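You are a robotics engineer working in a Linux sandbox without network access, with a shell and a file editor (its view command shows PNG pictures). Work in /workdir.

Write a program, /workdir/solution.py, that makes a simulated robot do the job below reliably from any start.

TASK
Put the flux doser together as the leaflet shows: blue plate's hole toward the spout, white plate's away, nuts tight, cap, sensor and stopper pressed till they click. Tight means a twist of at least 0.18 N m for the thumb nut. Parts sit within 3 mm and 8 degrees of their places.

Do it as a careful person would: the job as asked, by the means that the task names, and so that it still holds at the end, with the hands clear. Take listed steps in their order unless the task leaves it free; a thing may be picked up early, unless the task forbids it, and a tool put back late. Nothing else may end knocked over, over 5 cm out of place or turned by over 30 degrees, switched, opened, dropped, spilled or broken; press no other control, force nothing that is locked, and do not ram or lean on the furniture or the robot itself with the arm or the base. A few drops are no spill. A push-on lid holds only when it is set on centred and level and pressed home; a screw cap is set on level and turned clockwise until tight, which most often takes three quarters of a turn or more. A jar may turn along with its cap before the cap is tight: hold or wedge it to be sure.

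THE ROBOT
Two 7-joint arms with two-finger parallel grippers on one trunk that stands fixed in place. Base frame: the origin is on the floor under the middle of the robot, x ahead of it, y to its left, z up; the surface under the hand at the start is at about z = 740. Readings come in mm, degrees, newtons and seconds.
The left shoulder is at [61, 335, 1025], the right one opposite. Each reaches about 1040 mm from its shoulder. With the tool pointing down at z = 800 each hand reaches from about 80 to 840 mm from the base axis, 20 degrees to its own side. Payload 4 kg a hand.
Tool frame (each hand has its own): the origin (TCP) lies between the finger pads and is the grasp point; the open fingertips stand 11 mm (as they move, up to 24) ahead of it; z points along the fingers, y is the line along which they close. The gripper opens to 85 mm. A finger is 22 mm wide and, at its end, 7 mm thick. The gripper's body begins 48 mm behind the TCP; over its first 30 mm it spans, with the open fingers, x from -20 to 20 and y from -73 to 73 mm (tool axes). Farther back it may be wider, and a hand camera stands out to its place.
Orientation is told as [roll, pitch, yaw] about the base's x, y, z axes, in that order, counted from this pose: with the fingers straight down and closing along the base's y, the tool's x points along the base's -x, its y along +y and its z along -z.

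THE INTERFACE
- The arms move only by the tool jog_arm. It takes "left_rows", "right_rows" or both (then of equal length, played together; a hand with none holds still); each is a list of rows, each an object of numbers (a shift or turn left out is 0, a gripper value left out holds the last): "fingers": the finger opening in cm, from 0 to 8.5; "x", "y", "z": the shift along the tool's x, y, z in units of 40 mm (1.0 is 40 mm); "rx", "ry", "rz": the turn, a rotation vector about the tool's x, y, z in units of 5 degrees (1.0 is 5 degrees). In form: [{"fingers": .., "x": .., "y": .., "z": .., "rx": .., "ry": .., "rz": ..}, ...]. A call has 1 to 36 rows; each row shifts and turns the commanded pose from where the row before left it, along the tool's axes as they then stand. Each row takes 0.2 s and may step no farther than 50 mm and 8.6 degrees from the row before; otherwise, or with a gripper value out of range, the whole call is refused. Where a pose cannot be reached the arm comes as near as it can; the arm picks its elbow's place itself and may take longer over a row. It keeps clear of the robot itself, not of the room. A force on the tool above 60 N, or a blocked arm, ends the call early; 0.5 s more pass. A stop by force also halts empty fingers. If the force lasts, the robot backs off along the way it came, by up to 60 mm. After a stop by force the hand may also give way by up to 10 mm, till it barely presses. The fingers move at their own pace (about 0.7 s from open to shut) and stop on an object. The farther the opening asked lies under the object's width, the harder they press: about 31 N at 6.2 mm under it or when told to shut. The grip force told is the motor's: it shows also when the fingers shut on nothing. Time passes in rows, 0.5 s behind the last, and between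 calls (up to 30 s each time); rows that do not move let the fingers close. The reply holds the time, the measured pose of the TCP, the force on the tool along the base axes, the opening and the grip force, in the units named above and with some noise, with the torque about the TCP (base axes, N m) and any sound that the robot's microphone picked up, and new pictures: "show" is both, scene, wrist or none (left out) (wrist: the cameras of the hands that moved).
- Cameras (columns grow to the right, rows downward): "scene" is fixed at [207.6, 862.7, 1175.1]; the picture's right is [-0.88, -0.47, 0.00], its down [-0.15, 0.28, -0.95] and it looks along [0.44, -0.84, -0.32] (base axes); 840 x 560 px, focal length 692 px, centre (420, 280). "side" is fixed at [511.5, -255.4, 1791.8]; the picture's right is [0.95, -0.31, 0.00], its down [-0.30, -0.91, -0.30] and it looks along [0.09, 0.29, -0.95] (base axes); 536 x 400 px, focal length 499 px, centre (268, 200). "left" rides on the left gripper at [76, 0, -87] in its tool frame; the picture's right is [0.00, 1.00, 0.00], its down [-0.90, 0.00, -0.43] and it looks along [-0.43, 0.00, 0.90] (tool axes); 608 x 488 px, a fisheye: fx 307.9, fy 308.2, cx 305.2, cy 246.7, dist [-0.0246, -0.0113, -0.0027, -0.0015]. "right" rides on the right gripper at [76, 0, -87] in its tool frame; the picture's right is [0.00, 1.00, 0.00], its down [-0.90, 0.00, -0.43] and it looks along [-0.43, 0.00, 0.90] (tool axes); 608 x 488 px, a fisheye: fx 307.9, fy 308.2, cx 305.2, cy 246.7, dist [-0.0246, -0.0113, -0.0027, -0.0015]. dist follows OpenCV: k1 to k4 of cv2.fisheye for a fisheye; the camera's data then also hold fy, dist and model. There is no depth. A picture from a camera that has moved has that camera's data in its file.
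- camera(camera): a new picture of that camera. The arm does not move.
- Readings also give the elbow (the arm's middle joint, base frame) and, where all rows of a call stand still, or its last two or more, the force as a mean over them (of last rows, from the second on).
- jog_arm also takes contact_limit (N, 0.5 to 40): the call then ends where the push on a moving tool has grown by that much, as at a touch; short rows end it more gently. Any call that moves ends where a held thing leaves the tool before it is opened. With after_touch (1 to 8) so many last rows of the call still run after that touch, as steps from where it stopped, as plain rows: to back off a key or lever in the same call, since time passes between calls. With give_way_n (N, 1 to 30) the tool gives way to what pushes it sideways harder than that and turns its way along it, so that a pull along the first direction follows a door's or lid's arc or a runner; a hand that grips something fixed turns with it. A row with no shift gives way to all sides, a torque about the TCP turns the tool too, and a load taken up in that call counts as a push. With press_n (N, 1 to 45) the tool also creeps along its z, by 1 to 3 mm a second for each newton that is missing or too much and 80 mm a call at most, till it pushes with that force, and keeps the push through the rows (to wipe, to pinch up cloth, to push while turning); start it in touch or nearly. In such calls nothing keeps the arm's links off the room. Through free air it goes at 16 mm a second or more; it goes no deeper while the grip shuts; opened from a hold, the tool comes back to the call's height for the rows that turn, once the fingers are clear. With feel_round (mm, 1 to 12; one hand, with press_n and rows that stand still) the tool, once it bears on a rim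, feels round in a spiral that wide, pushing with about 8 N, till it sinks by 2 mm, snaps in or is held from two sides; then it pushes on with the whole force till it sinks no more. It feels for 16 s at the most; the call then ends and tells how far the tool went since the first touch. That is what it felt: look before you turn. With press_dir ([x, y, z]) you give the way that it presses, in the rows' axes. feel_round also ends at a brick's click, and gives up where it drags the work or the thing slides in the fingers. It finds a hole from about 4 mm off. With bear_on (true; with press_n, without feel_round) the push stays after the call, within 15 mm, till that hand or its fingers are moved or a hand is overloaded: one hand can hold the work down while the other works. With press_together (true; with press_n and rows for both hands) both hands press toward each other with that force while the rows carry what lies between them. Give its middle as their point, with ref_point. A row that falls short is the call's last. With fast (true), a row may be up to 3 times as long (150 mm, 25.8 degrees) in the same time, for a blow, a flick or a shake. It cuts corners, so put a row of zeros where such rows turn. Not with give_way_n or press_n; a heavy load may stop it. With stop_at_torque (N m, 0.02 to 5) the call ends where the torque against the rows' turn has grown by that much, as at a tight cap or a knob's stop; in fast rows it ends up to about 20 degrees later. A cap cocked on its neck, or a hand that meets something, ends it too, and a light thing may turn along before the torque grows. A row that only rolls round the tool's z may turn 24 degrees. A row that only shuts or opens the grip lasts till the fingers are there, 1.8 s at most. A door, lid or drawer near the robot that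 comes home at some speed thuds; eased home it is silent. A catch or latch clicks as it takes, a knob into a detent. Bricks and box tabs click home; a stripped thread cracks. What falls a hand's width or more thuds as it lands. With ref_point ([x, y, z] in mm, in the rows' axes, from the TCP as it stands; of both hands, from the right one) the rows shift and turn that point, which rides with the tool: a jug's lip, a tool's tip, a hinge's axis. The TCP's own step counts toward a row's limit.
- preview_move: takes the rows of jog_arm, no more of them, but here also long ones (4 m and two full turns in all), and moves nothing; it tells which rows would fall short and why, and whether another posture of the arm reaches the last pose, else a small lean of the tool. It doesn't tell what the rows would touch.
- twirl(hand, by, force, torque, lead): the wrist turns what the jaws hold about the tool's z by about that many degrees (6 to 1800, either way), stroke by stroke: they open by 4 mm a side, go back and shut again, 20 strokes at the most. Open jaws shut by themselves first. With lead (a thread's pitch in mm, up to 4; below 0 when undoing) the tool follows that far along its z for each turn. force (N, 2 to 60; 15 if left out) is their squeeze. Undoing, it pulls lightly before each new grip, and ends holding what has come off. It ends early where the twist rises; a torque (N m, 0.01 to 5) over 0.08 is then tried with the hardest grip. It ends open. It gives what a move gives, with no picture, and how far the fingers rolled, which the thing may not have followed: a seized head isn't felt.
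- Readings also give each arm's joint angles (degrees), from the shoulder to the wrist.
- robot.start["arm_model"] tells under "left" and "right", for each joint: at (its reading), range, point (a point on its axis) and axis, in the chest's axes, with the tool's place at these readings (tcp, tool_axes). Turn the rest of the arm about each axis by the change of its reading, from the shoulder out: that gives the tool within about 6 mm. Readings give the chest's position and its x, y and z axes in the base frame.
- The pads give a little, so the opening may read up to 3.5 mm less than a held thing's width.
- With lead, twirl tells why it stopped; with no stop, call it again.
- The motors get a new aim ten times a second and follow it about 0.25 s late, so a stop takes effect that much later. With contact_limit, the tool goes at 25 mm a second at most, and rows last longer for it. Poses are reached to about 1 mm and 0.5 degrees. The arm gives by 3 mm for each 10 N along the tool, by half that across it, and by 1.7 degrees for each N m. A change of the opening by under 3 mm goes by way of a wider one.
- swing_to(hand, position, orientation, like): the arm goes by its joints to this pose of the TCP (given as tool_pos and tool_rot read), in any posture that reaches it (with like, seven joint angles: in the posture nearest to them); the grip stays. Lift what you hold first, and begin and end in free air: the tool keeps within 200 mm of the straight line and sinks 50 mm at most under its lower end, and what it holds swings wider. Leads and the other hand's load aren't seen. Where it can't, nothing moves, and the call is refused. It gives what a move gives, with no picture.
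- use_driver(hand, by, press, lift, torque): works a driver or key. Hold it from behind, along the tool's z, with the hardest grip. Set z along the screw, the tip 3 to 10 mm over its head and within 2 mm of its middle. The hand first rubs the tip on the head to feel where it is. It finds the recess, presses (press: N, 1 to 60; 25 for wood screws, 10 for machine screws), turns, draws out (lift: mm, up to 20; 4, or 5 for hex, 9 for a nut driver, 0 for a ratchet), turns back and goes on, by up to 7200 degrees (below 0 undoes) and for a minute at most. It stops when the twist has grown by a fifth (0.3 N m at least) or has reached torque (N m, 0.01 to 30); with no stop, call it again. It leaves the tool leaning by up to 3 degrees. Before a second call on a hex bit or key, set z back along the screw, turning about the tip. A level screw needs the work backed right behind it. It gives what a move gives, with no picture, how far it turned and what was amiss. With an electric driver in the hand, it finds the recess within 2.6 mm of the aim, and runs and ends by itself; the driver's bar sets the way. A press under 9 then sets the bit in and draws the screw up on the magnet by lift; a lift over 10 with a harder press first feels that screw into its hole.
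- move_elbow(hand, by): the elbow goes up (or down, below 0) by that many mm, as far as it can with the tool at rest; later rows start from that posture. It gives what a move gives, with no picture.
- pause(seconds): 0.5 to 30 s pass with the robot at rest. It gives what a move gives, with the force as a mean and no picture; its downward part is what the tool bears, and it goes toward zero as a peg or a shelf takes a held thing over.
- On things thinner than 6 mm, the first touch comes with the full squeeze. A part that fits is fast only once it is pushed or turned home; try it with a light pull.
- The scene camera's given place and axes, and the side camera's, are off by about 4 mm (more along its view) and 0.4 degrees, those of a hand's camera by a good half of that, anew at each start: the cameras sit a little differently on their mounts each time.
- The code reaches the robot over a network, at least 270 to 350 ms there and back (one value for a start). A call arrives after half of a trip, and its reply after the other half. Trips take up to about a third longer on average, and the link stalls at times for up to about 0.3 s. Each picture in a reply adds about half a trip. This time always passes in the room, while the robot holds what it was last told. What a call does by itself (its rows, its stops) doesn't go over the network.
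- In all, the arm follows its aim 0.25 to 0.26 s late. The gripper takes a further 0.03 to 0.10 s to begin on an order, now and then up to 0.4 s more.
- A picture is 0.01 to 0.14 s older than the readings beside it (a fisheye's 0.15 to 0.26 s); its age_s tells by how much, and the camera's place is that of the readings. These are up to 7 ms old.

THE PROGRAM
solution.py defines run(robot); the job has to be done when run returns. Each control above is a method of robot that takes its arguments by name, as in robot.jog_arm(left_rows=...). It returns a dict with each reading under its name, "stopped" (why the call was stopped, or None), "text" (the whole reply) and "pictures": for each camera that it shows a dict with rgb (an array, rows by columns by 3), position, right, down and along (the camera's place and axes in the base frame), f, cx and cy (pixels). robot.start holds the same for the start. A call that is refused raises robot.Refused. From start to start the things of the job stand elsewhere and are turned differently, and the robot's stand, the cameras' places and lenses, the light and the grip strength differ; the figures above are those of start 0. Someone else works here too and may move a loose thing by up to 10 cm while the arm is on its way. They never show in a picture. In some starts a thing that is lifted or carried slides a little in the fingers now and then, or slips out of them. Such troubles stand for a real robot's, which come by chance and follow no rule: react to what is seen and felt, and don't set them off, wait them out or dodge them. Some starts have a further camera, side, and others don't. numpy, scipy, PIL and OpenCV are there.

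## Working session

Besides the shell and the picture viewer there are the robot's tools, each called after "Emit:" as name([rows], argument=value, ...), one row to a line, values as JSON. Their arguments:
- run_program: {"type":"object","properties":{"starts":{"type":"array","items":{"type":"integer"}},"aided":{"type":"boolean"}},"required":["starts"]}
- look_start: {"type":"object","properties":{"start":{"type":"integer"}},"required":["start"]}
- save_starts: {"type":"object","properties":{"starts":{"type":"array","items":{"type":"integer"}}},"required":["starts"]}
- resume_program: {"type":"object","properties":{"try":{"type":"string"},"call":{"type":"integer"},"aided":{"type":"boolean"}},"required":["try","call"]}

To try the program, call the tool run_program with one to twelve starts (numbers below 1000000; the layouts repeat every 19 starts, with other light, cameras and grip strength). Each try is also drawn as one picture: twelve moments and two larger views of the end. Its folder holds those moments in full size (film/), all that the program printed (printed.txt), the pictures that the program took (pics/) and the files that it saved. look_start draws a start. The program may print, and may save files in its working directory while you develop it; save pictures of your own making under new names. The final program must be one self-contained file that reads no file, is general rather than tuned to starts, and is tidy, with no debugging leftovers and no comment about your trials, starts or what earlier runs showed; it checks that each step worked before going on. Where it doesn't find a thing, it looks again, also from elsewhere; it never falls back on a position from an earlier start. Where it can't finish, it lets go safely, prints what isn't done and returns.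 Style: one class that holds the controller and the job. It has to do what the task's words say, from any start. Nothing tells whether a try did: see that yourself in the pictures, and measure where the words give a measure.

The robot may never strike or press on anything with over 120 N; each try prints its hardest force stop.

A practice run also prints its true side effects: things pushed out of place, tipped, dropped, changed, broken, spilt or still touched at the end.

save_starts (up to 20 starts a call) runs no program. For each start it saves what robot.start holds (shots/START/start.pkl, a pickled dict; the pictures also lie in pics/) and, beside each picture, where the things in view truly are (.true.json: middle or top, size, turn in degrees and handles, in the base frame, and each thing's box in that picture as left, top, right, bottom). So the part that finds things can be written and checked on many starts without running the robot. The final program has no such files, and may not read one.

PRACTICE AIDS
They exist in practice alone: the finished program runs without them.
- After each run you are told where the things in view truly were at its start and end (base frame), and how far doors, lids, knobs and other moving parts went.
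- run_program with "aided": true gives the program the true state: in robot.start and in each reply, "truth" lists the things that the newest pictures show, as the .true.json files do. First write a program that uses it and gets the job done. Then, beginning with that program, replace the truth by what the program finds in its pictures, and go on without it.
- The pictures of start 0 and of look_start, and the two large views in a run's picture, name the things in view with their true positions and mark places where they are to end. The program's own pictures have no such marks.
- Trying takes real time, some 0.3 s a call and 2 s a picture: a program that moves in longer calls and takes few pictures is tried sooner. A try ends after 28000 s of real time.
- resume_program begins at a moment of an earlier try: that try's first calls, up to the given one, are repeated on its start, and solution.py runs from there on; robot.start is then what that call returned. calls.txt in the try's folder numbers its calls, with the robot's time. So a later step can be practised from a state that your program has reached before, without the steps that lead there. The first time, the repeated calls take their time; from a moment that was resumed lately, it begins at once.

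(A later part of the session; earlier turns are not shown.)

Emit:
run_program(starts=[89,90,91,92,93,94,95,96,97,98,99,100], aided=true)

```text
start 89: the program ran to its end; ended at 1702 s after 591 calls; force stops 0; side effects: none; picture: runs/017_start89/film.png
truly, at the start (base frame, mm): doser drive middle [635.0, -42.0, 829.0], turned -87.0 degrees; outlet plate middle [429.0, 203.0, 745.0], turned 77.0 degrees; pocket wheel middle [522.0, 19.0, 746.0], turned -79.0 degrees; wheel housing middle [632.0, 149.0, 746.0], turned -144.0 degrees; inlet plate middle [765.0, 147.0, 748.0], turned -90.0 degrees; stirrer middle [624.0, 254.0, 748.0], turned 29.0 degrees; barrel middle [750.0, -389.0, 767.0], turned -41.0 degrees; bottle holder middle [620.0, -261.0, 747.0], turned 85.0 degrees; shaft cap middle [890.0, 294.0, 747.0], turned 131.0 degrees; thumb nut middle [448.0, -366.0, 748.0], turned 19.0 degrees; thumb nut middle [604.0, -390.0, 748.0], turned -5.0 degrees; level sensor middle [782.0, -48.0, 769.0], turned -94.0 degrees; dust stopper middle [713.0, -255.0, 755.0], turned 34.0 degrees
truly, at the end (base frame, mm): doser drive middle [635.0, -42.0, 829.0], turned -87.0 degrees; outlet plate middle [635.0, -41.0, 807.0], turned -87.0 degrees; pocket wheel middle [634.0, -42.0, 818.0], turned -86.0 degrees; wheel housing middle [635.0, -42.0, 818.0], turned -87.0 degrees; inlet plate middle [635.0, -41.0, 832.0], turned -86.0 degrees; stirrer middle [634.0, -42.0, 842.0], turned 3.0 degrees; barrel middle [634.0, -41.0, 862.0], turned 27.0 degrees; bottle holder middle [651.0, -40.0, 896.0], turned -86.0 degrees; shaft cap middle [635.0, -42.0, 858.0], turned 145.0 degrees; thumb nut middle [81.0, 165.0, 59.0], turned 23.0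 degrees; thumb nut middle [637.0, -86.0, 912.0], turned -111.0 degrees; level sensor middle [782.0, -48.0, 769.0], turned -94.0 degrees; dust stopper middle [713.0, -255.0, 755.0], turned 34.0 degrees; mask middle [573.0, 455.0, 748.0], turned -90.0 degrees; mask middle [583.0, 370.0, 748.0], turned -90.0 degrees; mask middle [663.0, 450.0, 748.0], turned -90.0 degrees
s.
Trouble: the second nut is nowhere to be seen.
Trouble: the second nut is nowhere to be seen.
Trouble: the second nut is nowhere to be seen.
Trouble: the second nut is nowhere to be seen.
Trouble: the second nut is nowhere to be seen.
Trouble: the second nut is not where it was.
Trouble: the second nut is nowhere to be seen.
Trouble: the second nut is nowhere to be seen.
Traceback (most recent call last):
  File "solution.py", line 1461, in run
    try: A.assemble()
         ~~~~~~~~~~^^
  File "solution.py", line 1348, in assemble
    while steps and self.persist(*steps[0][1:]):
                    ~~~~~~~~~~~~^^^^^^^^^^^^^^^
  File "solution.py", line 1433, in persist
    t = _time.process_time(); r = Assembler.persist(s, step, attempts)
                                  ~~~~~~~~~~~~~~~~~^^^^^^^^^^^^^^^^^^^
  File "solution.py", line 1326, in persist
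    if step():
       ~~~~^^
  File "solution.py", line 1218, in install
    self.search(name)
    ~~~~~~~~~~~^^^^^^
  File "solution.py", line 1043, in search
    self.locate([name], views + self.sweep('left') + self.sweep('right'), *TABLE_GRID, tumbled=True)
                                                     ~~~~~~~~~~^^^^^^^^^
  File "solution.py", line 981, in sweep
    self.use(hand)
    ~~~~~~~~^^^^^^
  File "solution.py", line 808, in use
    self.park(other)
    ~~~~~~~~~^^^^^^^
  File "solution.py", line 800, in park
    self.travel(hand, home)
    ~~~~~~~~~~~^^^^^^^^^^^^
  File "solution.py", line 780, in travel
    self.arrive(hand, path + [target], opening=opening)
    ~~~~~~~~~~~^^^^^^^^^^^^^^^^^^^^^^^^^^^^^^^^^^^^^^^^
  File "solution.py", line 707, in arrive
    if self.follow(hand, poses, **options) or not self.is_at(hand, poses[-1]):
       ~~~~~~~~~~~^^^^^^^^^^^^^^^^^^^^^^^^
  File "solution.py", line 703, in follow
    return self.jog(hand, rows + list(map(row_between, stations, stations[1:])), **options)
           ~~~~~~~~^^^^^^^^^^^^^^^^^^^^^^^^^^^^^^^^^^^^^^^^^^^^^^^^^^^^^^^^^^^^^^^^^^^^^^^^
  File "solution.py", line 1456, in jog
    return Dev.jog(s, hand, rows, **options)
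           ~~~~~~~^^^^^^^^^^^^^^^^^^^^^^^^^^
  File "solution.py", line 677, in jog
    stopped = self.read(self.robot.jog_arm(**{f'{hand}_rows': batch}, **options))['stopped']
                        ~~~~~~~~~~~~~~~~~~^^^^^^^^^^^^^^^^^^^^^^^^^^^^^^^^^^^^^^
  File "solution.py", line 1375, in g
    if r.get('time', 0) > s.cap: raise Timeout()
                                 ^^^^^^^^^^^^^^^
<run_path>.Timeout

start 90: the program ran to its end; ended at 1701 s after 548 calls; force stops 0; side effects: none; picture: runs/017_start90/film.png
truly, at the start (base frame, mm): doser drive middle [665.0, 86.0, 829.0], turned -82.0 degrees; outlet plate middle [631.0, 349.0, 745.0], turned 106.0 degrees; pocket wheel middle [415.0, 123.0, 746.0], turned 10.0 degrees; wheel housing middle [806.0, 120.0, 746.0], turned -46.0 degrees; inlet plate middle [875.0, 407.0, 748.0], turned -85.0 degrees; stirrer middle [752.0, 337.0, 748.0], turned -123.0 degrees; barrel middle [582.0, -69.0, 767.0], turned 131.0 degrees; bottle holder middle [719.0, -148.0, 747.0], turned -13.0 degrees; shaft cap middle [716.0, 463.0, 747.0], turned 105.0 degrees; thumb nut middle [425.0, -67.0, 748.0], turned -146.0 degrees; thumb nut middle [536.0, 102.0, 748.0], turned -175.0 degrees; level sensor middle [655.0, 234.0, 769.0], turned -90.0 degrees; dust stopper middle [768.0, -287.0, 755.0], turned -21.0 degrees; mask middle [633.0, 520.0, 748.0], turned -90.0 degrees
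truly, at the end (base frame, mm): doser drive middle [665.0, 86.0, 829.0], turned -82.0 degrees; outlet plate middle [665.0, 86.0, 807.0], turned -81.0 degrees; pocket wheel middle [665.0, 86.0, 818.0], turned 9.0 degrees; wheel housing middle [665.0, 86.0, 818.0], turned 99.0 degrees; inlet plate middle [664.0, 87.0, 832.0], turned -82.0 degrees; stirrer middle [665.0, 86.0, 842.0], turned -167.0 degrees; barrel middle [664.0, 87.0, 862.0], turned 107.0 degrees; bottle holder middle [679.0, 89.0, 896.0], turned -82.0 degrees; shaft cap middle [665.0, 86.0, 858.0], turned -23.0 degrees; thumb nut middle [658.0, 131.0, 911.0], turned 26.0 degrees; thumb nut middle [671.0, 42.0, 911.0], turned -164.0 degrees; level sensor middle [735.0, 57.0, 750.0], turned -177.0 degrees; dust stopper middle [664.0, 87.0, 908.0], turned -29.0 degrees; mask middle [633.0, 520.0, 748.0], turned -90.0 degrees
o be seen.
Trouble: the sensor cannot be gripped where it lies.
Trouble: the sensor is nowhere to be seen.
Trouble: the sensor is nowhere to be seen.
Trouble: the sensor is nowhere to be seen.
Trouble: the sensor is nowhere to be seen.
Traceback (most recent call last):
  File "solution.py", line 1461, in run
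    try: A.assemble()
         ~~~~~~~~~~^^
  File "solution.py", line 1348, in assemble
    while steps and self.persist(*steps[0][1:]):
                    ~~~~~~~~~~~~^^^^^^^^^^^^^^^
  File "solution.py", line 1433, in persist
    t = _time.process_time(); r = Assembler.persist(s, step, attempts)
                                  ~~~~~~~~~~~~~~~~~^^^^^^^^^^^^^^^^^^^
  File "solution.py", line 1325, in persist
    self.recover()
    ~~~~~~~~~~~~^^
  File "solution.py", line 1316, in recover
    self.find_drive()
    ~~~~~~~~~~~~~~~^^
  File "solution.py", line 1066, in find_drive
    for view in self.looks_around(last):
                ~~~~~~~~~~~~~~~~~^^^^^^
  File "solution.py", line 1004, in looks_around
    yield self.look_from(hand, place, twist + 30 * (self.troubles % 3 - 1), 0, 225)
          ~~~~~~~~~~~~~~^^^^^^^^^^^^^^^^^^^^^^^^^^^^^^^^^^^^^^^^^^^^^^^^^^^^^^^^^^^
  File "solution.py", line 992, in look_from
    self.use(hand)
    ~~~~~~~~^^^^^^
  File "solution.py", line 808, in use
    self.park(other)
    ~~~~~~~~~^^^^^^^
  File "solution.py", line 800, in park
    self.travel(hand, home)
    ~~~~~~~~~~~^^^^^^^^^^^^
  File "solution.py", line 780, in travel
    self.arrive(hand, path + [target], opening=opening)
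    ~~~~~~~~~~~^^^^^^^^^^^^^^^^^^^^^^^^^^^^^^^^^^^^^^^^
  File "solution.py", line 707, in arrive
    if self.follow(hand, poses, **options) or not self.is_at(hand, poses[-1]):
       ~~~~~~~~~~~^^^^^^^^^^^^^^^^^^^^^^^^
  File "solution.py", line 703, in follow
    return self.jog(hand, rows + list(map(row_between, stations, stations[1:])), **options)
           ~~~~~~~~^^^^^^^^^^^^^^^^^^^^^^^^^^^^^^^^^^^^^^^^^^^^^^^^^^^^^^^^^^^^^^^^^^^^^^^^
  File "solution.py", line 1456, in jog
    return Dev.jog(s, hand, rows, **options)
           ~~~~~~~^^^^^^^^^^^^^^^^^^^^^^^^^^
  File "solution.py", line 677, in jog
    stopped = self.read(self.robot.jog_arm(**{f'{hand}_rows': batch}, **options))['stopped']
                        ~~~~~~~~~~~~~~~~~~^^^^^^^^^^^^^^^^^^^^^^^^^^^^^^^^^^^^^^
  File "solution.py", line 1375, in g
    if r.get('time', 0) > s.cap: raise Timeout()
                                 ^^^^^^^^^^^^^^^
<run_path>.Timeout

start 91: the program ran to its end; ended at 1709 s after 583 calls; force stops 0; side effects: none; picture: runs/017_start91/film.png
truly, at the start (base frame, mm): doser drive middle [564.0, 94.0, 829.0], turned 92.0 degrees; outlet plate middle [551.0, 252.0, 745.0], turned 87.0 degrees; pocket wheel middle [490.0, 422.0, 746.0], turned -150.0 degrees; wheel housing middle [380.0, 170.0, 746.0], turned 21.0 degrees; inlet plate middle [383.0, 405.0, 748.0], turned 80.0 degrees; stirrer middle [479.0, 257.0, 748.0], turned -128.0 degrees; barrel middle [681.0, 115.0, 767.0], turned 140.0 degrees; bottle holder middle [571.0, -179.0, 747.0], turned 178.0 degrees; shaft cap middle [760.0, 345.0, 747.0], turned -102.0 degrees; thumb nut middle [451.0, -115.0, 748.0], turned -35.0 degrees; thumb nut middle [357.0, 50.0, 748.0], turned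 -86.0 degrees; level sensor middle [648.0, 257.0, 769.0], turned 50.0 degrees; dust stopper middle [428.0, -12.0, 755.0], turned 151.0 degrees; mask middle [533.0, 520.0, 748.0], turned -90.0 degrees; mask middle [623.0, 515.0, 748.0], turned -90.0 degrees
truly, at the end (base frame, mm): doser drive middle [564.0, 94.0, 829.0], turned 92.0 degrees; outlet plate middle [565.0, 93.0, 807.0], turned 92.0 degrees; pocket wheel middle [564.0, 94.0, 818.0], turned -178.0 degrees; wheel housing middle [564.0, 94.0, 818.0], turned -87.0 degrees; inlet plate middle [564.0, 94.0, 832.0], turned 93.0 degrees; stirrer middle [564.0, 94.0, 842.0], turned -178.0 degrees; barrel middle [564.0, 94.0, 862.0], turned 93.0 degrees; bottle holder middle [548.0, 93.0, 896.0], turned -87.0 degrees; shaft cap middle [564.0, 94.0, 858.0], turned -160.0 degrees; thumb nut middle [443.0, -11.0, 754.0], turned -102.0 degrees; thumb nut middle [562.0, 139.0, 912.0], turned 134.0 degrees; level sensor middle [648.0, 257.0, 769.0], turned 50.0 degrees; dust stopper middle [417.0, -12.0, 755.0], turned 149.0 degrees; mask middle [623.0, 515.0, 748.0], turned -90.0 degrees; mask middle [613.0, 600.0, 748.0], turned -90.0 degrees; mask middle [533.0, 520.0, 748.0], turned -90.0 degrees
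ere to be seen.
Trouble: the second nut is nowhere to be seen.
Trouble: the second nut is not where it was.
Trouble: the second nut is not where it was.
Trouble: the second nut is nowhere to be seen.
Traceback (most recent call last):
  File "solution.py", line 1461, in run
    try: A.assemble()
         ~~~~~~~~~~^^
  File "solution.py", line 1348, in assemble
    while steps and self.persist(*steps[0][1:]):
                    ~~~~~~~~~~~~^^^^^^^^^^^^^^^
  File "solution.py", line 1433, in persist
    t = _time.process_time(); r = Assembler.persist(s, step, attempts)
                                  ~~~~~~~~~~~~~~~~~^^^^^^^^^^^^^^^^^^^
  File "solution.py", line 1326, in persist
    if step():
       ~~~~^^
  File "solution.py", line 1218, in install
    self.search(name)
    ~~~~~~~~~~~^^^^^^
  File "solution.py", line 1038, in search
    for view, least in zip(self.looks_around(place), (SURE, SURE if len(self.decoys) > 1 else LIKELY)):
                       ~~~^^^^^^^^^^^^^^^^^^^^^^^^^^^^^^^^^^^^^^^^^^^^^^^^^^^^^^^^^^^^^^^^^^^^^^^^^^^^
  File "solution.py", line 1004, in looks_around
    yield self.look_from(hand, place, twist + 30 * (self.troubles % 3 - 1), 0, 225)
          ~~~~~~~~~~~~~~^^^^^^^^^^^^^^^^^^^^^^^^^^^^^^^^^^^^^^^^^^^^^^^^^^^^^^^^^^^
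  File "solution.py", line 997, in look_from
    self.travel(hand, raised(tool, lift), None if self.held else 85)
    ~~~~~~~~~~~^^^^^^^^^^^^^^^^^^^^^^^^^^^^^^^^^^^^^^^^^^^^^^^^^^^^^
  File "solution.py", line 780, in travel
    self.arrive(hand, path + [target], opening=opening)
    ~~~~~~~~~~~^^^^^^^^^^^^^^^^^^^^^^^^^^^^^^^^^^^^^^^^
  File "solution.py", line 707, in arrive
    if self.follow(hand, poses, **options) or not self.is_at(hand, poses[-1]):
       ~~~~~~~~~~~^^^^^^^^^^^^^^^^^^^^^^^^
  File "solution.py", line 703, in follow
    return self.jog(hand, rows + list(map(row_between, stations, stations[1:])), **options)
           ~~~~~~~~^^^^^^^^^^^^^^^^^^^^^^^^^^^^^^^^^^^^^^^^^^^^^^^^^^^^^^^^^^^^^^^^^^^^^^^^
  File "solution.py", line 1456, in jog
    return Dev.jog(s, hand, rows, **options)
           ~~~~~~~^^^^^^^^^^^^^^^^^^^^^^^^^^
  File "solution.py", line 677, in jog
    stopped = self.read(self.robot.jog_arm(**{f'{hand}_rows': batch}, **options))['stopped']
                        ~~~~~~~~~~~~~~~~~~^^^^^^^^^^^^^^^^^^^^^^^^^^^^^^^^^^^^^^
  File "solution.py", line 1375, in g
    if r.get('time', 0) > s.cap: raise Timeout()
                                 ^^^^^^^^^^^^^^^
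<run_path>.Timeout

start 92: the program ran to its end; ended at 1701 s after 582 calls; force stops 0; side effects: none; picture: runs/017_start92/film.png
truly, at the start (base frame, mm): doser drive middle [537.0, 137.0, 829.0], turned 88.0 degrees; outlet plate middle [432.0, -37.0, 745.0], turned 141.0 degrees; pocket wheel middle [480.0, 302.0, 746.0], turned 159.0 degrees; wheel housing middle [658.0, 83.0, 746.0], turned -93.0 degrees; inlet plate middle [754.0, 102.0, 748.0], turned 116.0 degrees; stirrer middle [913.0, 334.0, 748.0], turned -171.0 degrees; barrel middle [699.0, -196.0, 767.0], turned 53.0 degrees; bottle holder middle [599.0, -117.0, 747.0], turned 92.0 degrees; shaft cap middle [794.0, 234.0, 747.0], turned -69.0 degrees; thumb nut middle [746.0, -279.0, 748.0], turned -85.0 degrees; thumb nut middle [667.0, -325.0, 748.0], turned -119.0 degrees; level sensor middle [430.0, -179.0, 769.0], turned -145.0 degrees; dust stopper middle [524.0, -47.0, 755.0], turned -2.0 degrees
truly, at the end (base frame, mm): doser drive middle [536.0, 137.0, 829.0], turned 88.0 degrees; outlet plate middle [536.0, 138.0, 807.0], turned 88.0 degrees; pocket wheel middle [537.0, 137.0, 818.0], turned 88.0 degrees; wheel housing middle [536.0, 137.0, 818.0], turned 89.0 degrees; inlet plate middle [536.0, 137.0, 832.0], turned 88.0 degrees; stirrer middle [536.0, 137.0, 842.0], turned 178.0 degrees; barrel middle [536.0, 137.0, 862.0], turned 95.0 degrees; bottle holder middle [521.0, 137.0, 896.0], turned 88.0 degrees; shaft cap middle [536.0, 137.0, 860.0], turned -144.0 degrees; thumb nut middle [535.0, 92.0, 911.0], turned -47.0 degrees; thumb nut middle [538.0, 182.0, 911.0], turned -97.0 degrees; level sensor middle [430.0, -179.0, 769.0], turned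 -145.0 degrees; dust stopper middle [536.0, 131.0, 910.0], turned -2.0 degrees; mask middle [583.0, 470.0, 748.0], turned -90.0 degrees; mask middle [673.0, 465.0, 748.0], turned -90.0 degrees
te slipped out of the fingers.
Trouble: the fingers missed the housing.
Trouble: the white plate slipped out of the fingers.
drop cap 14 15
Trouble: the cap slipped out of the fingers.
drop second nut 13 18
Trouble: the second nut slipped out of the fingers.
drop stopper 10 13
Trouble: the stopper slipped out of the fingers.
Trouble: the stopper is nowhere to be seen.
Trouble: the stopper is nowhere to be seen.
Trouble: the stopper is nowhere to be seen.
Trouble: the stopper is nowhere to be seen.
Trouble: the stopper is nowhere to be seen.
Trouble: the stopper is nowhere to be seen.
Trouble: the stopper is nowhere to be seen.
Traceback (most recent call last):
  File "solution.py", line 1461, in run
    try: A.assemble()
         ~~~~~~~~~~^^
  File "solution.py", line 1348, in assemble
    while steps and self.persist(*steps[0][1:]):
                    ~~~~~~~~~~~~^^^^^^^^^^^^^^^
  File "solution.py", line 1433, in persist
    t = _time.process_time(); r = Assembler.persist(s, step, attempts)
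                                  ~~~~~~~~~~~~~~~~~^^^^^^^^^^^^^^^^^^^
  File "solution.py", line 1325, in persist
    self.recover()
    ~~~~~~~~~~~~^^
  File "solution.py", line 1311, in recover
    self.let_go(hand, level)
    ~~~~~~~~~~~^^^^^^^^^^^^^
  File "solution.py", line 1134, in let_go
    self.go_to_level(hand, max(level, self.tool[hand][2, 3] + 25), step=30, opening=self.opening[hand] + 10)
    ~~~~~~~~~~~~~~~~^^^^^^^^^^^^^^^^^^^^^^^^^^^^^^^^^^^^^^^^^^^^^^^^^^^^^^^^^^^^^^^^^^^^^^^^^^^^^^^^^^^^^^^^
  File "solution.py", line 713, in go_to_level
    return self.follow(hand, [self.within_reach(hand, raised(tool, level - tool[2, 3]))], **options)
           ~~~~~~~~~~~^^^^^^^^^^^^^^^^^^^^^^^^^^^^^^^^^^^^^^^^^^^^^^^^^^^^^^^^^^^^^^^^^^^^^^^^^^^^^^
  File "solution.py", line 703, in follow
    return self.jog(hand, rows + list(map(row_between, stations, stations[1:])), **options)
           ~~~~~~~~^^^^^^^^^^^^^^^^^^^^^^^^^^^^^^^^^^^^^^^^^^^^^^^^^^^^^^^^^^^^^^^^^^^^^^^^
  File "solution.py", line 1456, in jog
    return Dev.jog(s, hand, rows, **options)
           ~~~~~~~^^^^^^^^^^^^^^^^^^^^^^^^^^
  File "solution.py", line 677, in jog
    stopped = self.read(self.robot.jog_arm(**{f'{hand}_rows': batch}, **options))['stopped']
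                        ~~~~~~~~~~~~~~~~~~^^^^^^^^^^^^^^^^^^^^^^^^^^^^^^^^^^^^^^
  File "solution.py", line 1375, in g
    if r.get('time', 0) > s.cap: raise Timeout()
                                 ^^^^^^^^^^^^^^^
<run_path>.Timeout

start 93: the program ran to its end; ended at 1702 s after 376 calls; force stops 0; side effects: none; picture: runs/017_start93/film.png
truly, at the start (base frame, mm): doser drive middle [563.0, -27.0, 829.0], turned -110.0 degrees; outlet plate middle [620.0, 150.0, 745.0], turned -50.0 degrees; pocket wheel middle [428.0, 19.0, 746.0], turned -53.0 degrees; wheel housing middle [335.0, 159.0, 746.0], turned 104.0 degrees; inlet plate middle [767.0, 288.0, 748.0], turned 47.0 degrees; stirrer middle [705.0, -31.0, 748.0], turned -34.0 degrees; barrel middle [344.0, -228.0, 767.0], turned 31.0 degrees; bottle holder middle [693.0, -326.0, 747.0], turned 140.0 degrees; shaft cap middle [626.0, 301.0, 747.0], turned 126.0 degrees; thumb nut middle [405.0, -74.0, 748.0], turned 143.0 degrees; thumb nut middle [452.0, -210.0, 748.0], turned -116.0 degrees; level sensor middle [551.0, -165.0, 769.0], turned 35.0 degrees; dust stopper middle [515.0, -388.0, 755.0], turned -43.0 degrees
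truly, at the end (base frame, mm): doser drive middle [563.0, -27.0, 829.0], turned -110.0 degrees; outlet plate middle [563.0, -27.0, 807.0], turned -110.0 degrees; pocket wheel middle [563.0, -28.0, 818.0], turned -110.0 degrees; wheel housing middle [563.0, -27.0, 818.0], turned 70.0 degrees; inlet plate middle [563.0, -28.0, 832.0], turned -110.0 degrees; stirrer middle [578.0, 1.0, 846.0], turned -67.0 degrees; barrel middle [291.0, 43.0, 767.0], turned 27.0 degrees; bottle holder middle [577.0, -32.0, 861.0], turned -109.0 degrees; shaft cap middle [563.0, -27.0, 858.0], turned 45.0 degrees; thumb nut middle [578.0, 15.0, 911.0], turned 154.0 degrees; thumb nut middle [548.0, -70.0, 913.0], turned -33.0 degrees; level sensor middle [551.0, -165.0, 769.0], turned 35.0 degrees; dust stopper middle [515.0, -388.0, 755.0], turned -43.0 degrees; parts block middle [733.0, -165.0, 749.0], turned -90.0 degrees; flux doser leaflet middle [883.0, -24.0, 873.0], turned -90.0 degrees; mask middle [533.0, 420.0, 748.0], turned -90.0 degrees
drop blue plate 5 15
Trouble: the blue plate slipped out of the fingers.
drop wheel 5 13
Trouble: the wheel slipped out of the fingers.
drop stirrer 9 11
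Trouble: the stirrer slipped out of the fingers.
drop barrel 10 13
Trouble: the barrel slipped out of the fingers.
Trouble: the holder does not show on its seat.
Trouble: the holder is nowhere to be seen.
Trouble: the drive is not where it was.
Trouble: the holder does not come level.
Traceback (most recent call last):
  File "solution.py", line 1461, in run
    try: A.assemble()
         ~~~~~~~~~~^^
  File "solution.py", line 1348, in assemble
    while steps and self.persist(*steps[0][1:]):
                    ~~~~~~~~~~~~^^^^^^^^^^^^^^^
  File "solution.py", line 1433, in persist
    t = _time.process_time(); r = Assembler.persist(s, step, attempts)
                                  ~~~~~~~~~~~~~~~~~^^^^^^^^^^^^^^^^^^^
  File "solution.py", line 1326, in persist
    if step():
       ~~~~^^
  File "solution.py", line 1293, in tighten_nuts
    if self.turn_nut(name, 900) < 45 and turn:
       ~~~~~~~~~~~~~^^^^^^^^^^^
  File "solution.py", line 1261, in turn_nut
    self.travel(hand, pose_of(carry(self.seat_of(name), (0, 0, 65)), (0, 0, outward + 180)) @ DOWN, 38)
    ~~~~~~~~~~~^^^^^^^^^^^^^^^^^^^^^^^^^^^^^^^^^^^^^^^^^^^^^^^^^^^^^^^^^^^^^^^^^^^^^^^^^^^^^^^^^^^^^^^^
  File "solution.py", line 780, in travel
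    self.arrive(hand, path + [target], opening=opening)
    ~~~~~~~~~~~^^^^^^^^^^^^^^^^^^^^^^^^^^^^^^^^^^^^^^^^
  File "solution.py", line 707, in arrive
    if self.follow(hand, poses, **options) or not self.is_at(hand, poses[-1]):
       ~~~~~~~~~~~^^^^^^^^^^^^^^^^^^^^^^^^
  File "solution.py", line 703, in follow
    return self.jog(hand, rows + list(map(row_between, stations, stations[1:])), **options)
           ~~~~~~~~^^^^^^^^^^^^^^^^^^^^^^^^^^^^^^^^^^^^^^^^^^^^^^^^^^^^^^^^^^^^^^^^^^^^^^^^
  File "solution.py", line 1456, in jog
    return Dev.jog(s, hand, rows, **options)
           ~~~~~~~^^^^^^^^^^^^^^^^^^^^^^^^^^
  File "solution.py", line 677, in jog
    stopped = self.read(self.robot.jog_arm(**{f'{hand}_rows': batch}, **options))['stopped']
                        ~~~~~~~~~~~~~~~~~~^^^^^^^^^^^^^^^^^^^^^^^^^^^^^^^^^^^^^^
  File "solution.py", line 1375, in g
    if r.get('time', 0) > s.cap: raise Timeout()
                                 ^^^^^^^^^^^^^^^
<run_path>.Timeout

start 94: the program ran to its end; ended at 1082 s after 335 calls; force stops 0; side effects: none; picture: runs/017_start94/film.png
truly, at the start (base frame, mm): doser drive middle [563.0, 95.0, 829.0], turned -90.0 degrees; outlet plate middle [537.0, 298.0, 745.0], turned -156.0 degrees; pocket wheel middle [627.0, 422.0, 746.0], turned -167.0 degrees; wheel housing middle [483.0, 403.0, 746.0], turned -8.0 degrees; inlet plate middle [669.0, 273.0, 748.0], turned -74.0 degrees; stirrer middle [682.0, 172.0, 748.0], turned -12.0 degrees; barrel middle [635.0, -214.0, 767.0], turned -141.0 degrees; bottle holder middle [402.0, 90.0, 747.0], turned 147.0 degrees; shaft cap middle [830.0, 342.0, 747.0], turned -86.0 degrees; thumb nut middle [545.0, -141.0, 748.0], turned 67.0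 degrees; thumb nut middle [613.0, -47.0, 748.0], turned -161.0 degrees; level sensor middle [675.0, 46.0, 769.0], turned -122.0 degrees; dust stopper middle [744.0, 88.0, 755.0], turned 1.0 degrees; parts block middle [733.0, -65.0, 749.0], turned -90.0 degrees
truly, at the end (base frame, mm): doser drive middle [561.0, 94.0, 829.0], turned -92.0 degrees; outlet plate middle [561.0, 93.0, 807.0], turned -92.0 degrees; pocket wheel middle [561.0, 94.0, 818.0], turned 87.0 degrees; wheel housing middle [563.0, 154.0, 817.0], turned -94.0 degrees; inlet plate middle [669.0, 271.0, 748.0], turned -74.0 degrees; stirrer middle [682.0, 172.0, 748.0], turned -12.0 degrees; barrel middle [635.0, -214.0, 767.0], turned -141.0 degrees; bottle holder middle [402.0, 90.0, 747.0], turned 147.0 degrees; shaft cap middle [830.0, 342.0, 747.0], turned -86.0 degrees; thumb nut middle [545.0, -141.0, 748.0], turned 67.0 degrees; thumb nut middle [613.0, -47.0, 748.0], turned -161.0 degrees; level sensor middle [675.0, 46.0, 769.0], turned -122.0 degrees; dust stopper middle [744.0, 88.0, 755.0], turned 1.0 degrees; mask middle [533.0, 520.0, 748.0], turned -90.0 degrees; mask middle [523.0, 605.0, 748.0], turned -90.0 degrees; mask middle [623.0, 515.0, 748.0], turned -90.0 degrees
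Trouble: the fingers missed the wheel.
drop housing 13 16
Trouble: the housing slipped out of the fingers.
Trouble: the white plate does not go in.
Trouble: the white plate does not go in.
Trouble: the white plate does not go in.
Trouble: the white plate does not go in.
Trouble: the white plate does not go in.
Trouble: the white plate does not go in.
Trouble: the white plate does not go in.
Trouble: the white plate does not go in.
Trouble: the white plate does not go in.
Trouble: the white plate does not go in.
Trouble: the white plate does not go in.
Trouble: the white plate does not go in.
Not done: mounting the white plate, mounting the stirrer, mounting the cap, mounting the barrel, mounting the holder, mounting the first nut, mounting the second nut, tightening the nuts, mounting the stopper, mounting the sensor.

start 95: the program ran to its end; ended at 1250 s after 363 calls; force stops 0; side effects: none; picture: runs/017_start95/film.png
truly, at the start (base frame, mm): doser drive middle [619.0, -35.0, 829.0], turned 101.0 degrees; outlet plate middle [799.0, 396.0, 745.0], turned -27.0 degrees; pocket wheel middle [588.0, 372.0, 746.0], turned -35.0 degrees; wheel housing middle [649.0, 125.0, 746.0], turned 158.0 degrees; inlet plate middle [670.0, 268.0, 748.0], turned -138.0 degrees; stirrer middle [552.0, 292.0, 748.0], turned 84.0 degrees; barrel middle [832.0, -194.0, 767.0], turned -150.0 degrees; bottle holder middle [352.0, -153.0, 747.0], turned 80.0 degrees; shaft cap middle [512.0, 368.0, 747.0], turned 17.0 degrees; thumb nut middle [556.0, 148.0, 748.0], turned -83.0 degrees; thumb nut middle [626.0, -285.0, 748.0], turned -135.0 degrees; level sensor middle [458.0, -65.0, 769.0], turned 21.0 degrees; dust stopper middle [600.0, -174.0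, 755.0], turned 46.0 degrees; parts block middle [733.0, -65.0, 749.0], turned -90.0 degrees
truly, at the end (base frame, mm): doser drive middle [619.0, -35.0, 829.0], turned 101.0 degrees; outlet plate middle [619.0, -34.0, 807.0], turned 101.0 degrees; pocket wheel middle [619.0, -35.0, 818.0], turned -73.0 degrees; wheel housing middle [619.0, -35.0, 818.0], turned -78.0 degrees; inlet plate middle [618.0, -36.0, 832.0], turned 101.0 degrees; stirrer middle [619.0, -35.0, 842.0], turned 12.0 degrees; barrel middle [619.0, -36.0, 862.0], turned -83.0 degrees; bottle holder middle [604.0, -38.0, 896.0], turned 101.0 degrees; shaft cap middle [619.0, -35.0, 858.0], turned -32.0 degrees; thumb nut middle [628.0, -79.0, 911.0], turned 110.0 degrees; thumb nut middle [610.0, 9.0, 911.0], turned -119.0 degrees; level sensor middle [578.0, -43.0, 920.0], turned -1.0 degrees; dust stopper middle [619.0, -35.0, 908.0], turned 102.0 degrees; mask middle [533.0, 520.0, 748.0], turned -90.0 degrees; mask middle [523.0, 605.0, 748.0], turned -90.0 degrees; mask middle [623.0, 515.0, 748.0], turned -90.0 degrees
Trouble: the blue plate slipped out of the fingers.
drop housing 14 25
Trouble: the housing slipped out of the fingers.
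drop white plate 10 22
Trouble: the white plate slipped out of the fingers.
drop barrel 4 12
Trouble: the barrel slipped out of the fingers.
drop second nut 5 14
Trouble: the second nut slipped out of the fingers.
drop sensor 8 11
Trouble: the sensor slipped out of the fingers.
The flux doser is assembled.

start 96: the program ran to its end; ended at 1471 s after 401 calls; force stops 0; side effects: none; picture: runs/017_start96/film.png
truly, at the start (base frame, mm): doser drive middle [491.0, -133.0, 829.0], turned 59.0 degrees; outlet plate middle [404.0, 67.0, 745.0], turned 73.0 degrees; pocket wheel middle [490.0, 108.0, 746.0], turned 119.0 degrees; wheel housing middle [831.0, 229.0, 746.0], turned -60.0 degrees; inlet plate middle [701.0, 110.0, 748.0], turned -94.0 degrees; stirrer middle [541.0, 41.0, 748.0], turned -85.0 degrees; barrel middle [429.0, -436.0, 767.0], turned -17.0 degrees; bottle holder middle [695.0, -415.0, 747.0], turned -143.0 degrees; shaft cap middle [676.0, 214.0, 747.0], turned -99.0 degrees; thumb nut middle [633.0, -208.0, 748.0], turned 72.0 degrees; thumb nut middle [347.0, -253.0, 748.0], turned 59.0 degrees; level sensor middle [349.0, -329.0, 769.0], turned 59.0 degrees; dust stopper middle [592.0, 7.0, 755.0], turned -88.0 degrees
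truly, at the end (base frame, mm): doser drive middle [491.0, -133.0, 829.0], turned 59.0 degrees; outlet plate middle [491.0, -133.0, 807.0], turned 59.0 degrees; pocket wheel middle [491.0, -133.0, 818.0], turned 59.0 degrees; wheel housing middle [491.0, -132.0, 818.0], turned -121.0 degrees; inlet plate middle [491.0, -133.0, 832.0], turned 59.0 degrees; stirrer middle [490.0, -133.0, 842.0], turned -121.0 degrees; barrel middle [463.0, -172.0, 862.0], turned 21.0 degrees; bottle holder middle [478.0, -125.0, 896.0], turned 58.0 degrees; shaft cap middle [491.0, -133.0, 858.0], turned -173.0 degrees; thumb nut middle [514.0, -94.0, 911.0], turned 154.0 degrees; thumb nut middle [468.0, -172.0, 911.0], turned 39.0 degrees; level sensor middle [455.0, -111.0, 920.0], turned 81.0 degrees; dust stopper middle [491.0, -133.0, 908.0], turned -33.0 degrees; mask middle [523.0, 405.0, 748.0], turned -90.0 degrees; mask middle [533.0, 320.0, 748.0], turned -90.0 degrees; mask middle [613.0, 400.0, 748.0], turned -90.0 degrees
drop housing 5 16
Trouble: the housing slipped out of the fingers.
Trouble: the white plate slipped out of the fingers.
drop barrel 11 13
Trouble: the barrel slipped out of the fingers.
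drop first nut 4 12
Trouble: the first nut slipped out of the fingers.
Trouble: the first nut lies differently than it seemed.
Trouble: the first nut lies differently than it seemed.
Trouble: the first nut lies differently than it seemed.
Trouble: the first nut lies differently than it seemed.
Trouble: the first nut lies differently than it seemed.
drop stopper 8 13
Trouble: the stopper slipped out of the fingers.
Trouble: the stopper slipped out of the fingers.
drop sensor 12 13
Trouble: the sensor does not go in.
The flux doser is assembled.

start 97: the program ran to its end; ended at 1704 s after 550 calls; force stops 0; side effects: none; picture: runs/017_start97/film.png
truly, at the start (base frame, mm): doser drive middle [570.0, 103.0, 829.0], turned -89.0 degrees; outlet plate middle [425.0, 59.0, 745.0], turned -9.0 degrees; pocket wheel middle [651.0, 350.0, 746.0], turned -18.0 degrees; wheel housing middle [613.0, -64.0, 746.0], turned 21.0 degrees; inlet plate middle [382.0, 165.0, 748.0], turned -165.0 degrees; stirrer middle [519.0, 283.0, 748.0], turned 112.0 degrees; barrel middle [496.0, -74.0, 767.0], turned 98.0 degrees; bottle holder middle [589.0, -229.0, 747.0], turned -103.0 degrees; shaft cap middle [405.0, 277.0, 747.0], turned -43.0 degrees; thumb nut middle [396.0, -222.0, 748.0], turned -87.0 degrees; thumb nut middle [436.0, -150.0, 748.0], turned -8.0 degrees; level sensor middle [393.0, -118.0, 769.0], turned 152.0 degrees; dust stopper middle [681.0, 143.0, 755.0], turned -41.0 degrees
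truly, at the end (base frame, mm): doser drive middle [570.0, 103.0, 829.0], turned -89.0 degrees; outlet plate middle [570.0, 103.0, 807.0], turned -89.0 degrees; wheel housing middle [570.0, 103.0, 818.0], turned -89.0 degrees; inlet plate middle [569.0, 103.0, 832.0], turned -89.0 degrees; stirrer middle [570.0, 103.0, 842.0], turned 92.0 degrees; barrel middle [569.0, 103.0, 862.0], turned 85.0 degrees; bottle holder middle [585.0, 103.0, 896.0], turned -89.0 degrees; shaft cap middle [570.0, 103.0, 858.0], turned -85.0 degrees; thumb nut middle [570.0, 58.0, 912.0], turned -125.0 degrees; thumb nut middle [519.0, 83.0, 765.0], turned -81.0 degrees; level sensor middle [393.0, -118.0, 769.0], turned 152.0 degrees; dust stopper middle [681.0, 143.0, 755.0], turned -41.0 degrees; mask middle [533.0, 520.0, 748.0], turned -90.0 degrees; mask middle [523.0, 605.0, 748.0], turned -90.0 degrees; mask middle [623.0, 515.0, 748.0], turned -90.0 degrees
uble: something is in the way at the second nut.
Trouble: the second nut is not where it was.
Trouble: the second nut is nowhere to be seen.
Trouble: the second nut is not where it was.
Trouble: something is in the way at the second nut.
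Trouble: the second nut is nowhere to be seen.
Trouble: the second nut is not where it was.
Trouble: the second nut is nowhere to be seen.
Traceback (most recent call last):
  File "solution.py", line 1461, in run
    try: A.assemble()
         ~~~~~~~~~~^^
  File "solution.py", line 1348, in assemble
    while steps and self.persist(*steps[0][1:]):
                    ~~~~~~~~~~~~^^^^^^^^^^^^^^^
  File "solution.py", line 1433, in persist
    t = _time.process_time(); r = Assembler.persist(s, step, attempts)
                                  ~~~~~~~~~~~~~~~~~^^^^^^^^^^^^^^^^^^^
  File "solution.py", line 1326, in persist
    if step():
       ~~~~^^
  File "solution.py", line 1218, in install
    self.search(name)
    ~~~~~~~~~~~^^^^^^
  File "solution.py", line 1043, in search
    self.locate([name], views + self.sweep('left') + self.sweep('right'), *TABLE_GRID, tumbled=True)
                                                     ~~~~~~~~~~^^^^^^^^^
  File "solution.py", line 981, in sweep
    self.use(hand)
    ~~~~~~~~^^^^^^
  File "solution.py", line 808, in use
    self.park(other)
    ~~~~~~~~~^^^^^^^
  File "solution.py", line 800, in park
    self.travel(hand, home)
    ~~~~~~~~~~~^^^^^^^^^^^^
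  File "solution.py", line 780, in travel
    self.arrive(hand, path + [target], opening=opening)
    ~~~~~~~~~~~^^^^^^^^^^^^^^^^^^^^^^^^^^^^^^^^^^^^^^^^
  File "solution.py", line 707, in arrive
    if self.follow(hand, poses, **options) or not self.is_at(hand, poses[-1]):
       ~~~~~~~~~~~^^^^^^^^^^^^^^^^^^^^^^^^
  File "solution.py", line 703, in follow
    return self.jog(hand, rows + list(map(row_between, stations, stations[1:])), **options)
           ~~~~~~~~^^^^^^^^^^^^^^^^^^^^^^^^^^^^^^^^^^^^^^^^^^^^^^^^^^^^^^^^^^^^^^^^^^^^^^^^
  File "solution.py", line 1456, in jog
    return Dev.jog(s, hand, rows, **options)
           ~~~~~~~^^^^^^^^^^^^^^^^^^^^^^^^^^
  File "solution.py", line 677, in jog
    stopped = self.read(self.robot.jog_arm(**{f'{hand}_rows': batch}, **options))['stopped']
                        ~~~~~~~~~~~~~~~~~~^^^^^^^^^^^^^^^^^^^^^^^^^^^^^^^^^^^^^^
  File "solution.py", line 1375, in g
    if r.get('time', 0) > s.cap: raise Timeout()
                                 ^^^^^^^^^^^^^^^
<run_path>.Timeout

start 98: the program ran to its end; ended at 1583 s after 529 calls; force stops 0; side effects: none; picture: runs/017_start98/film.png
truly, at the start (base frame, mm): doser drive middle [613.0, 17.0, 829.0], turned -19.0 degrees; outlet plate middle [386.0, 114.0, 745.0], turned -168.0 degrees; pocket wheel middle [704.0, 370.0, 746.0], turned 129.0 degrees; wheel housing middle [693.0, 185.0, 746.0], turned -107.0 degrees; inlet plate middle [835.0, 305.0, 748.0], turned 69.0 degrees; stirrer middle [606.0, 211.0, 748.0], turned 35.0 degrees; barrel middle [448.0, -7.0, 767.0], turned 105.0 degrees; bottle holder middle [714.0, -355.0, 747.0], turned -109.0 degrees; shaft cap middle [750.0, -24.0, 747.0], turned 59.0 degrees; thumb nut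 middle [357.0, -177.0, 748.0], turned 159.0 degrees; thumb nut middle [578.0, -155.0, 748.0], turned -140.0 degrees; level sensor middle [531.0, -335.0, 769.0], turned 169.0 degrees; dust stopper middle [580.0, -101.0, 755.0], turned 132.0 degrees; mask middle [533.0, 420.0, 748.0], turned -90.0 degrees
truly, at the end (base frame, mm): doser drive middle [613.0, 17.0, 829.0], turned -19.0 degrees; outlet plate middle [614.0, 17.0, 807.0], turned -19.0 degrees; pocket wheel middle [614.0, 17.0, 818.0], turned -20.0 degrees; wheel housing middle [613.0, 16.0, 818.0], turned 161.0 degrees; inlet plate middle [614.0, 17.0, 832.0], turned -19.0 degrees; stirrer middle [613.0, 17.0, 842.0], turned -21.0 degrees; barrel middle [614.0, 17.0, 862.0], turned 103.0 degrees; bottle holder middle [619.0, 31.0, 896.0], turned -20.0 degrees; shaft cap middle [613.0, 17.0, 858.0], turned 40.0 degrees; thumb nut middle [357.0, -177.0, 748.0], turned 159.0 degrees; thumb nut middle [637.0, 38.0, 911.0], turned -144.0 degrees; level sensor middle [531.0, -335.0, 769.0], turned 169.0 degrees; dust stopper middle [580.0, -101.0, 755.0], turned 132.0 degrees; mask middle [533.0, 420.0, 748.0], turned -90.0 degrees; mask middle [523.0, 505.0, 748.0], turned -90.0 degrees; mask middle [623.0, 415.0, 748.0], turned -90.0 degrees
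drop wheel 5 15
Trouble: the wheel slipped out of the fingers.
Trouble: the barrel is not where it was.
drop barrel 6 11
Trouble: the barrel slipped out of the fingers.
drop holder 7 17
Trouble: the holder slipped out of the fingers.
drop first nut 11 13
Trouble: the first nut slipped out of the fingers.
Trouble: the first nut is nowhere to be seen.
Trouble: the first nut cannot be gripped where it lies.
Trouble: the first nut is nowhere to be seen.
Trouble: the first nut is nowhere to be seen.
Trouble: the first nut is nowhere to be seen.
Trouble: the first nut is nowhere to be seen.
Trouble: the first nut cannot be gripped where it lies.
Trouble: the first nut cannot be gripped where it lies.
Trouble: the first nut is nowhere to be seen.
Trouble: the first nut cannot be gripped where it lies.
Trouble: the first nut is nowhere to be seen.
Not done: mounting the first nut, mounting the second nut, tightening the nuts, mounting the stopper, mounting the sensor.

start 99: the program ran to its end; ended at 883 s after 277 calls; force stops 0; side effects: none; picture: runs/017_start99/film.png
truly, at the start (base frame, mm): doser drive middle [438.0, 36.0, 829.0], turned -11.0 degrees; outlet plate middle [524.0, -98.0, 745.0], turned -15.0 degrees; pocket wheel middle [709.0, -74.0, 746.0], turned -179.0 degrees; wheel housing middle [645.0, 218.0, 746.0], turned -2.0 degrees; inlet plate middle [679.0, 67.0, 748.0], turned 101.0 degrees; stirrer middle [621.0, -80.0, 748.0], turned 5.0 degrees; barrel middle [409.0, -311.0, 767.0], turned -160.0 degrees; bottle holder middle [653.0, -396.0, 747.0], turned -158.0 degrees; shaft cap middle [456.0, 188.0, 747.0], turned 133.0 degrees; thumb nut middle [685.0, -142.0, 748.0], turned 88.0 degrees; thumb nut middle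 [598.0, -234.0, 748.0], turned -134.0 degrees; level sensor middle [741.0, -137.0, 769.0], turned -108.0 degrees; dust stopper middle [538.0, -225.0, 755.0], turned -136.0 degrees; parts block middle [733.0, -265.0, 749.0], turned -90.0 degrees
truly, at the end (base frame, mm): doser drive middle [438.0, 36.0, 829.0], turned -11.0 degrees; outlet plate middle [438.0, 35.0, 807.0], turned -11.0 degrees; pocket wheel middle [438.0, 36.0, 818.0], turned 169.0 degrees; wheel housing middle [438.0, 36.0, 818.0], turned -11.0 degrees; inlet plate middle [438.0, 36.0, 832.0], turned -11.0 degrees; stirrer middle [438.0, 36.0, 842.0], turned -11.0 degrees; barrel middle [438.0, 37.0, 862.0], turned -141.0 degrees; bottle holder middle [441.0, 51.0, 896.0], turned -11.0 degrees; shaft cap middle [438.0, 36.0, 858.0], turned 109.0 degrees; thumb nut middle [482.0, 28.0, 912.0], turned -34.0 degrees; thumb nut middle [421.0, -159.0, 748.0], turned -152.0 degrees; level sensor middle [741.0, -137.0, 769.0], turned -108.0 degrees; dust stopper middle [538.0, -225.0, 755.0], turned -136.0 degrees; mask middle [523.0, 405.0, 748.0], turned -90.0 degrees; mask middle [533.0, 320.0, 748.0], turned -90.0 degrees; mask middle [613.0, 400.0, 748.0], turned -90.0 degrees
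drop wheel 5 16
Trouble: the wheel slipped out of the fingers.
drop housing 11 13
Trouble: the housing slipped out of the fingers.
drop holder 3 25
Trouble: the holder slipped out of the fingers.
Trouble: the fingers missed the holder.
drop second nut 10 15
Trouble: the second nut slipped out of the fingers.
Trouble: the second nut lies differently than it seemed.
Trouble: the second nut lies differently than it seemed.
Trouble: the second nut lies differently than it seemed.
Trouble: the second nut lies differently than it seemed.
Trouble: the second nut lies differently than it seemed.
Trouble: the second nut lies differently than it seemed.
Trouble: the second nut lies differently than it seemed.
Trouble: the second nut lies differently than it seemed.
Trouble: the second nut lies differently than it seemed.
Trouble: the second nut lies differently than it seemed.
Trouble: the second nut lies differently than it seemed.
Not done: mounting the second nut, tightening the nuts, mounting the stopper, mounting the sensor.

start 100: the program ran to its end; ended at 940 s after 372 calls; force stops 0; side effects: none; picture: runs/017_start100/film.png
truly, at the start (base frame, mm): doser drive middle [552.0, 27.0, 829.0], turned -159.0 degrees; outlet plate middle [375.0, 158.0, 745.0], turned -62.0 degrees; pocket wheel middle [629.0, 367.0, 746.0], turned -97.0 degrees; wheel housing middle [649.0, 267.0, 746.0], turned -48.0 degrees; inlet plate middle [813.0, 328.0, 748.0], turned 175.0 degrees; stirrer middle [411.0, 282.0, 748.0], turned 34.0 degrees; barrel middle [604.0, -261.0, 767.0], turned -123.0 degrees; bottle holder middle [734.0, -251.0, 747.0], turned -29.0 degrees; shaft cap middle [747.0, 218.0, 747.0], turned 47.0 degrees; thumb nut middle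 [455.0, -113.0, 748.0], turned 2.0 degrees; thumb nut middle [535.0, -305.0, 748.0], turned -76.0 degrees; level sensor middle [707.0, -28.0, 769.0], turned 37.0 degrees; dust stopper middle [739.0, 18.0, 755.0], turned -18.0 degrees
truly, at the end (base frame, mm): doser drive middle [552.0, 27.0, 829.0], turned -159.0 degrees; outlet plate middle [468.0, 97.0, 745.0], turned -162.0 degrees; pocket wheel middle [629.0, 367.0, 746.0], turned -97.0 degrees; wheel housing middle [649.0, 267.0, 746.0], turned -48.0 degrees; inlet plate middle [813.0, 328.0, 748.0], turned 175.0 degrees; stirrer middle [411.0, 282.0, 748.0], turned 34.0 degrees; barrel middle [604.0, -261.0, 767.0], turned -123.0 degrees; bottle holder middle [734.0, -251.0, 747.0], turned -29.0 degrees; shaft cap middle [747.0, 218.0, 747.0], turned 47.0 degrees; thumb nut middle [455.0, -113.0, 748.0], turned 2.0 degrees; thumb nut middle [535.0, -305.0, 748.0], turned -76.0 degrees; level sensor middle [707.0, -28.0, 769.0], turned 37.0 degrees; dust stopper middle [739.0, 18.0, 755.0], turned -18.0 degrees; mask middle [583.0, 470.0, 748.0], turned -90.0 degrees; mask middle [573.0, 555.0, 748.0], turned -90.0 degrees; mask middle [673.0, 465.0, 748.0], turned -90.0 degrees
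drop blue plate 14 18
Trouble: the blue plate slipped out of the fingers.
Trouble: the blue plate cannot be gripped where it lies.
Trouble: the blue plate cannot be gripped where it lies.
Trouble: the blue plate is nowhere to be seen.
Trouble: the blue plate is nowhere to be seen.
Trouble: the blue plate is nowhere to be seen.
Trouble: the blue plate is nowhere to be seen.
Trouble: the blue plate is nowhere to be seen.
Trouble: the blue plate is nowhere to be seen.
Trouble: the blue plate is nowhere to be seen.
Trouble: the blue plate is nowhere to be seen.
Trouble: the blue plate cannot be gripped where it lies.
Not done: mounting the blue plate, mounting the wheel, mounting the housing, mounting the white plate, mounting the stirrer, mounting the cap, mounting the barrel, mounting the holder, mounting the first nut, mounting the second nut, tightening the nuts, mounting the stopper, mounting the sensor.
```

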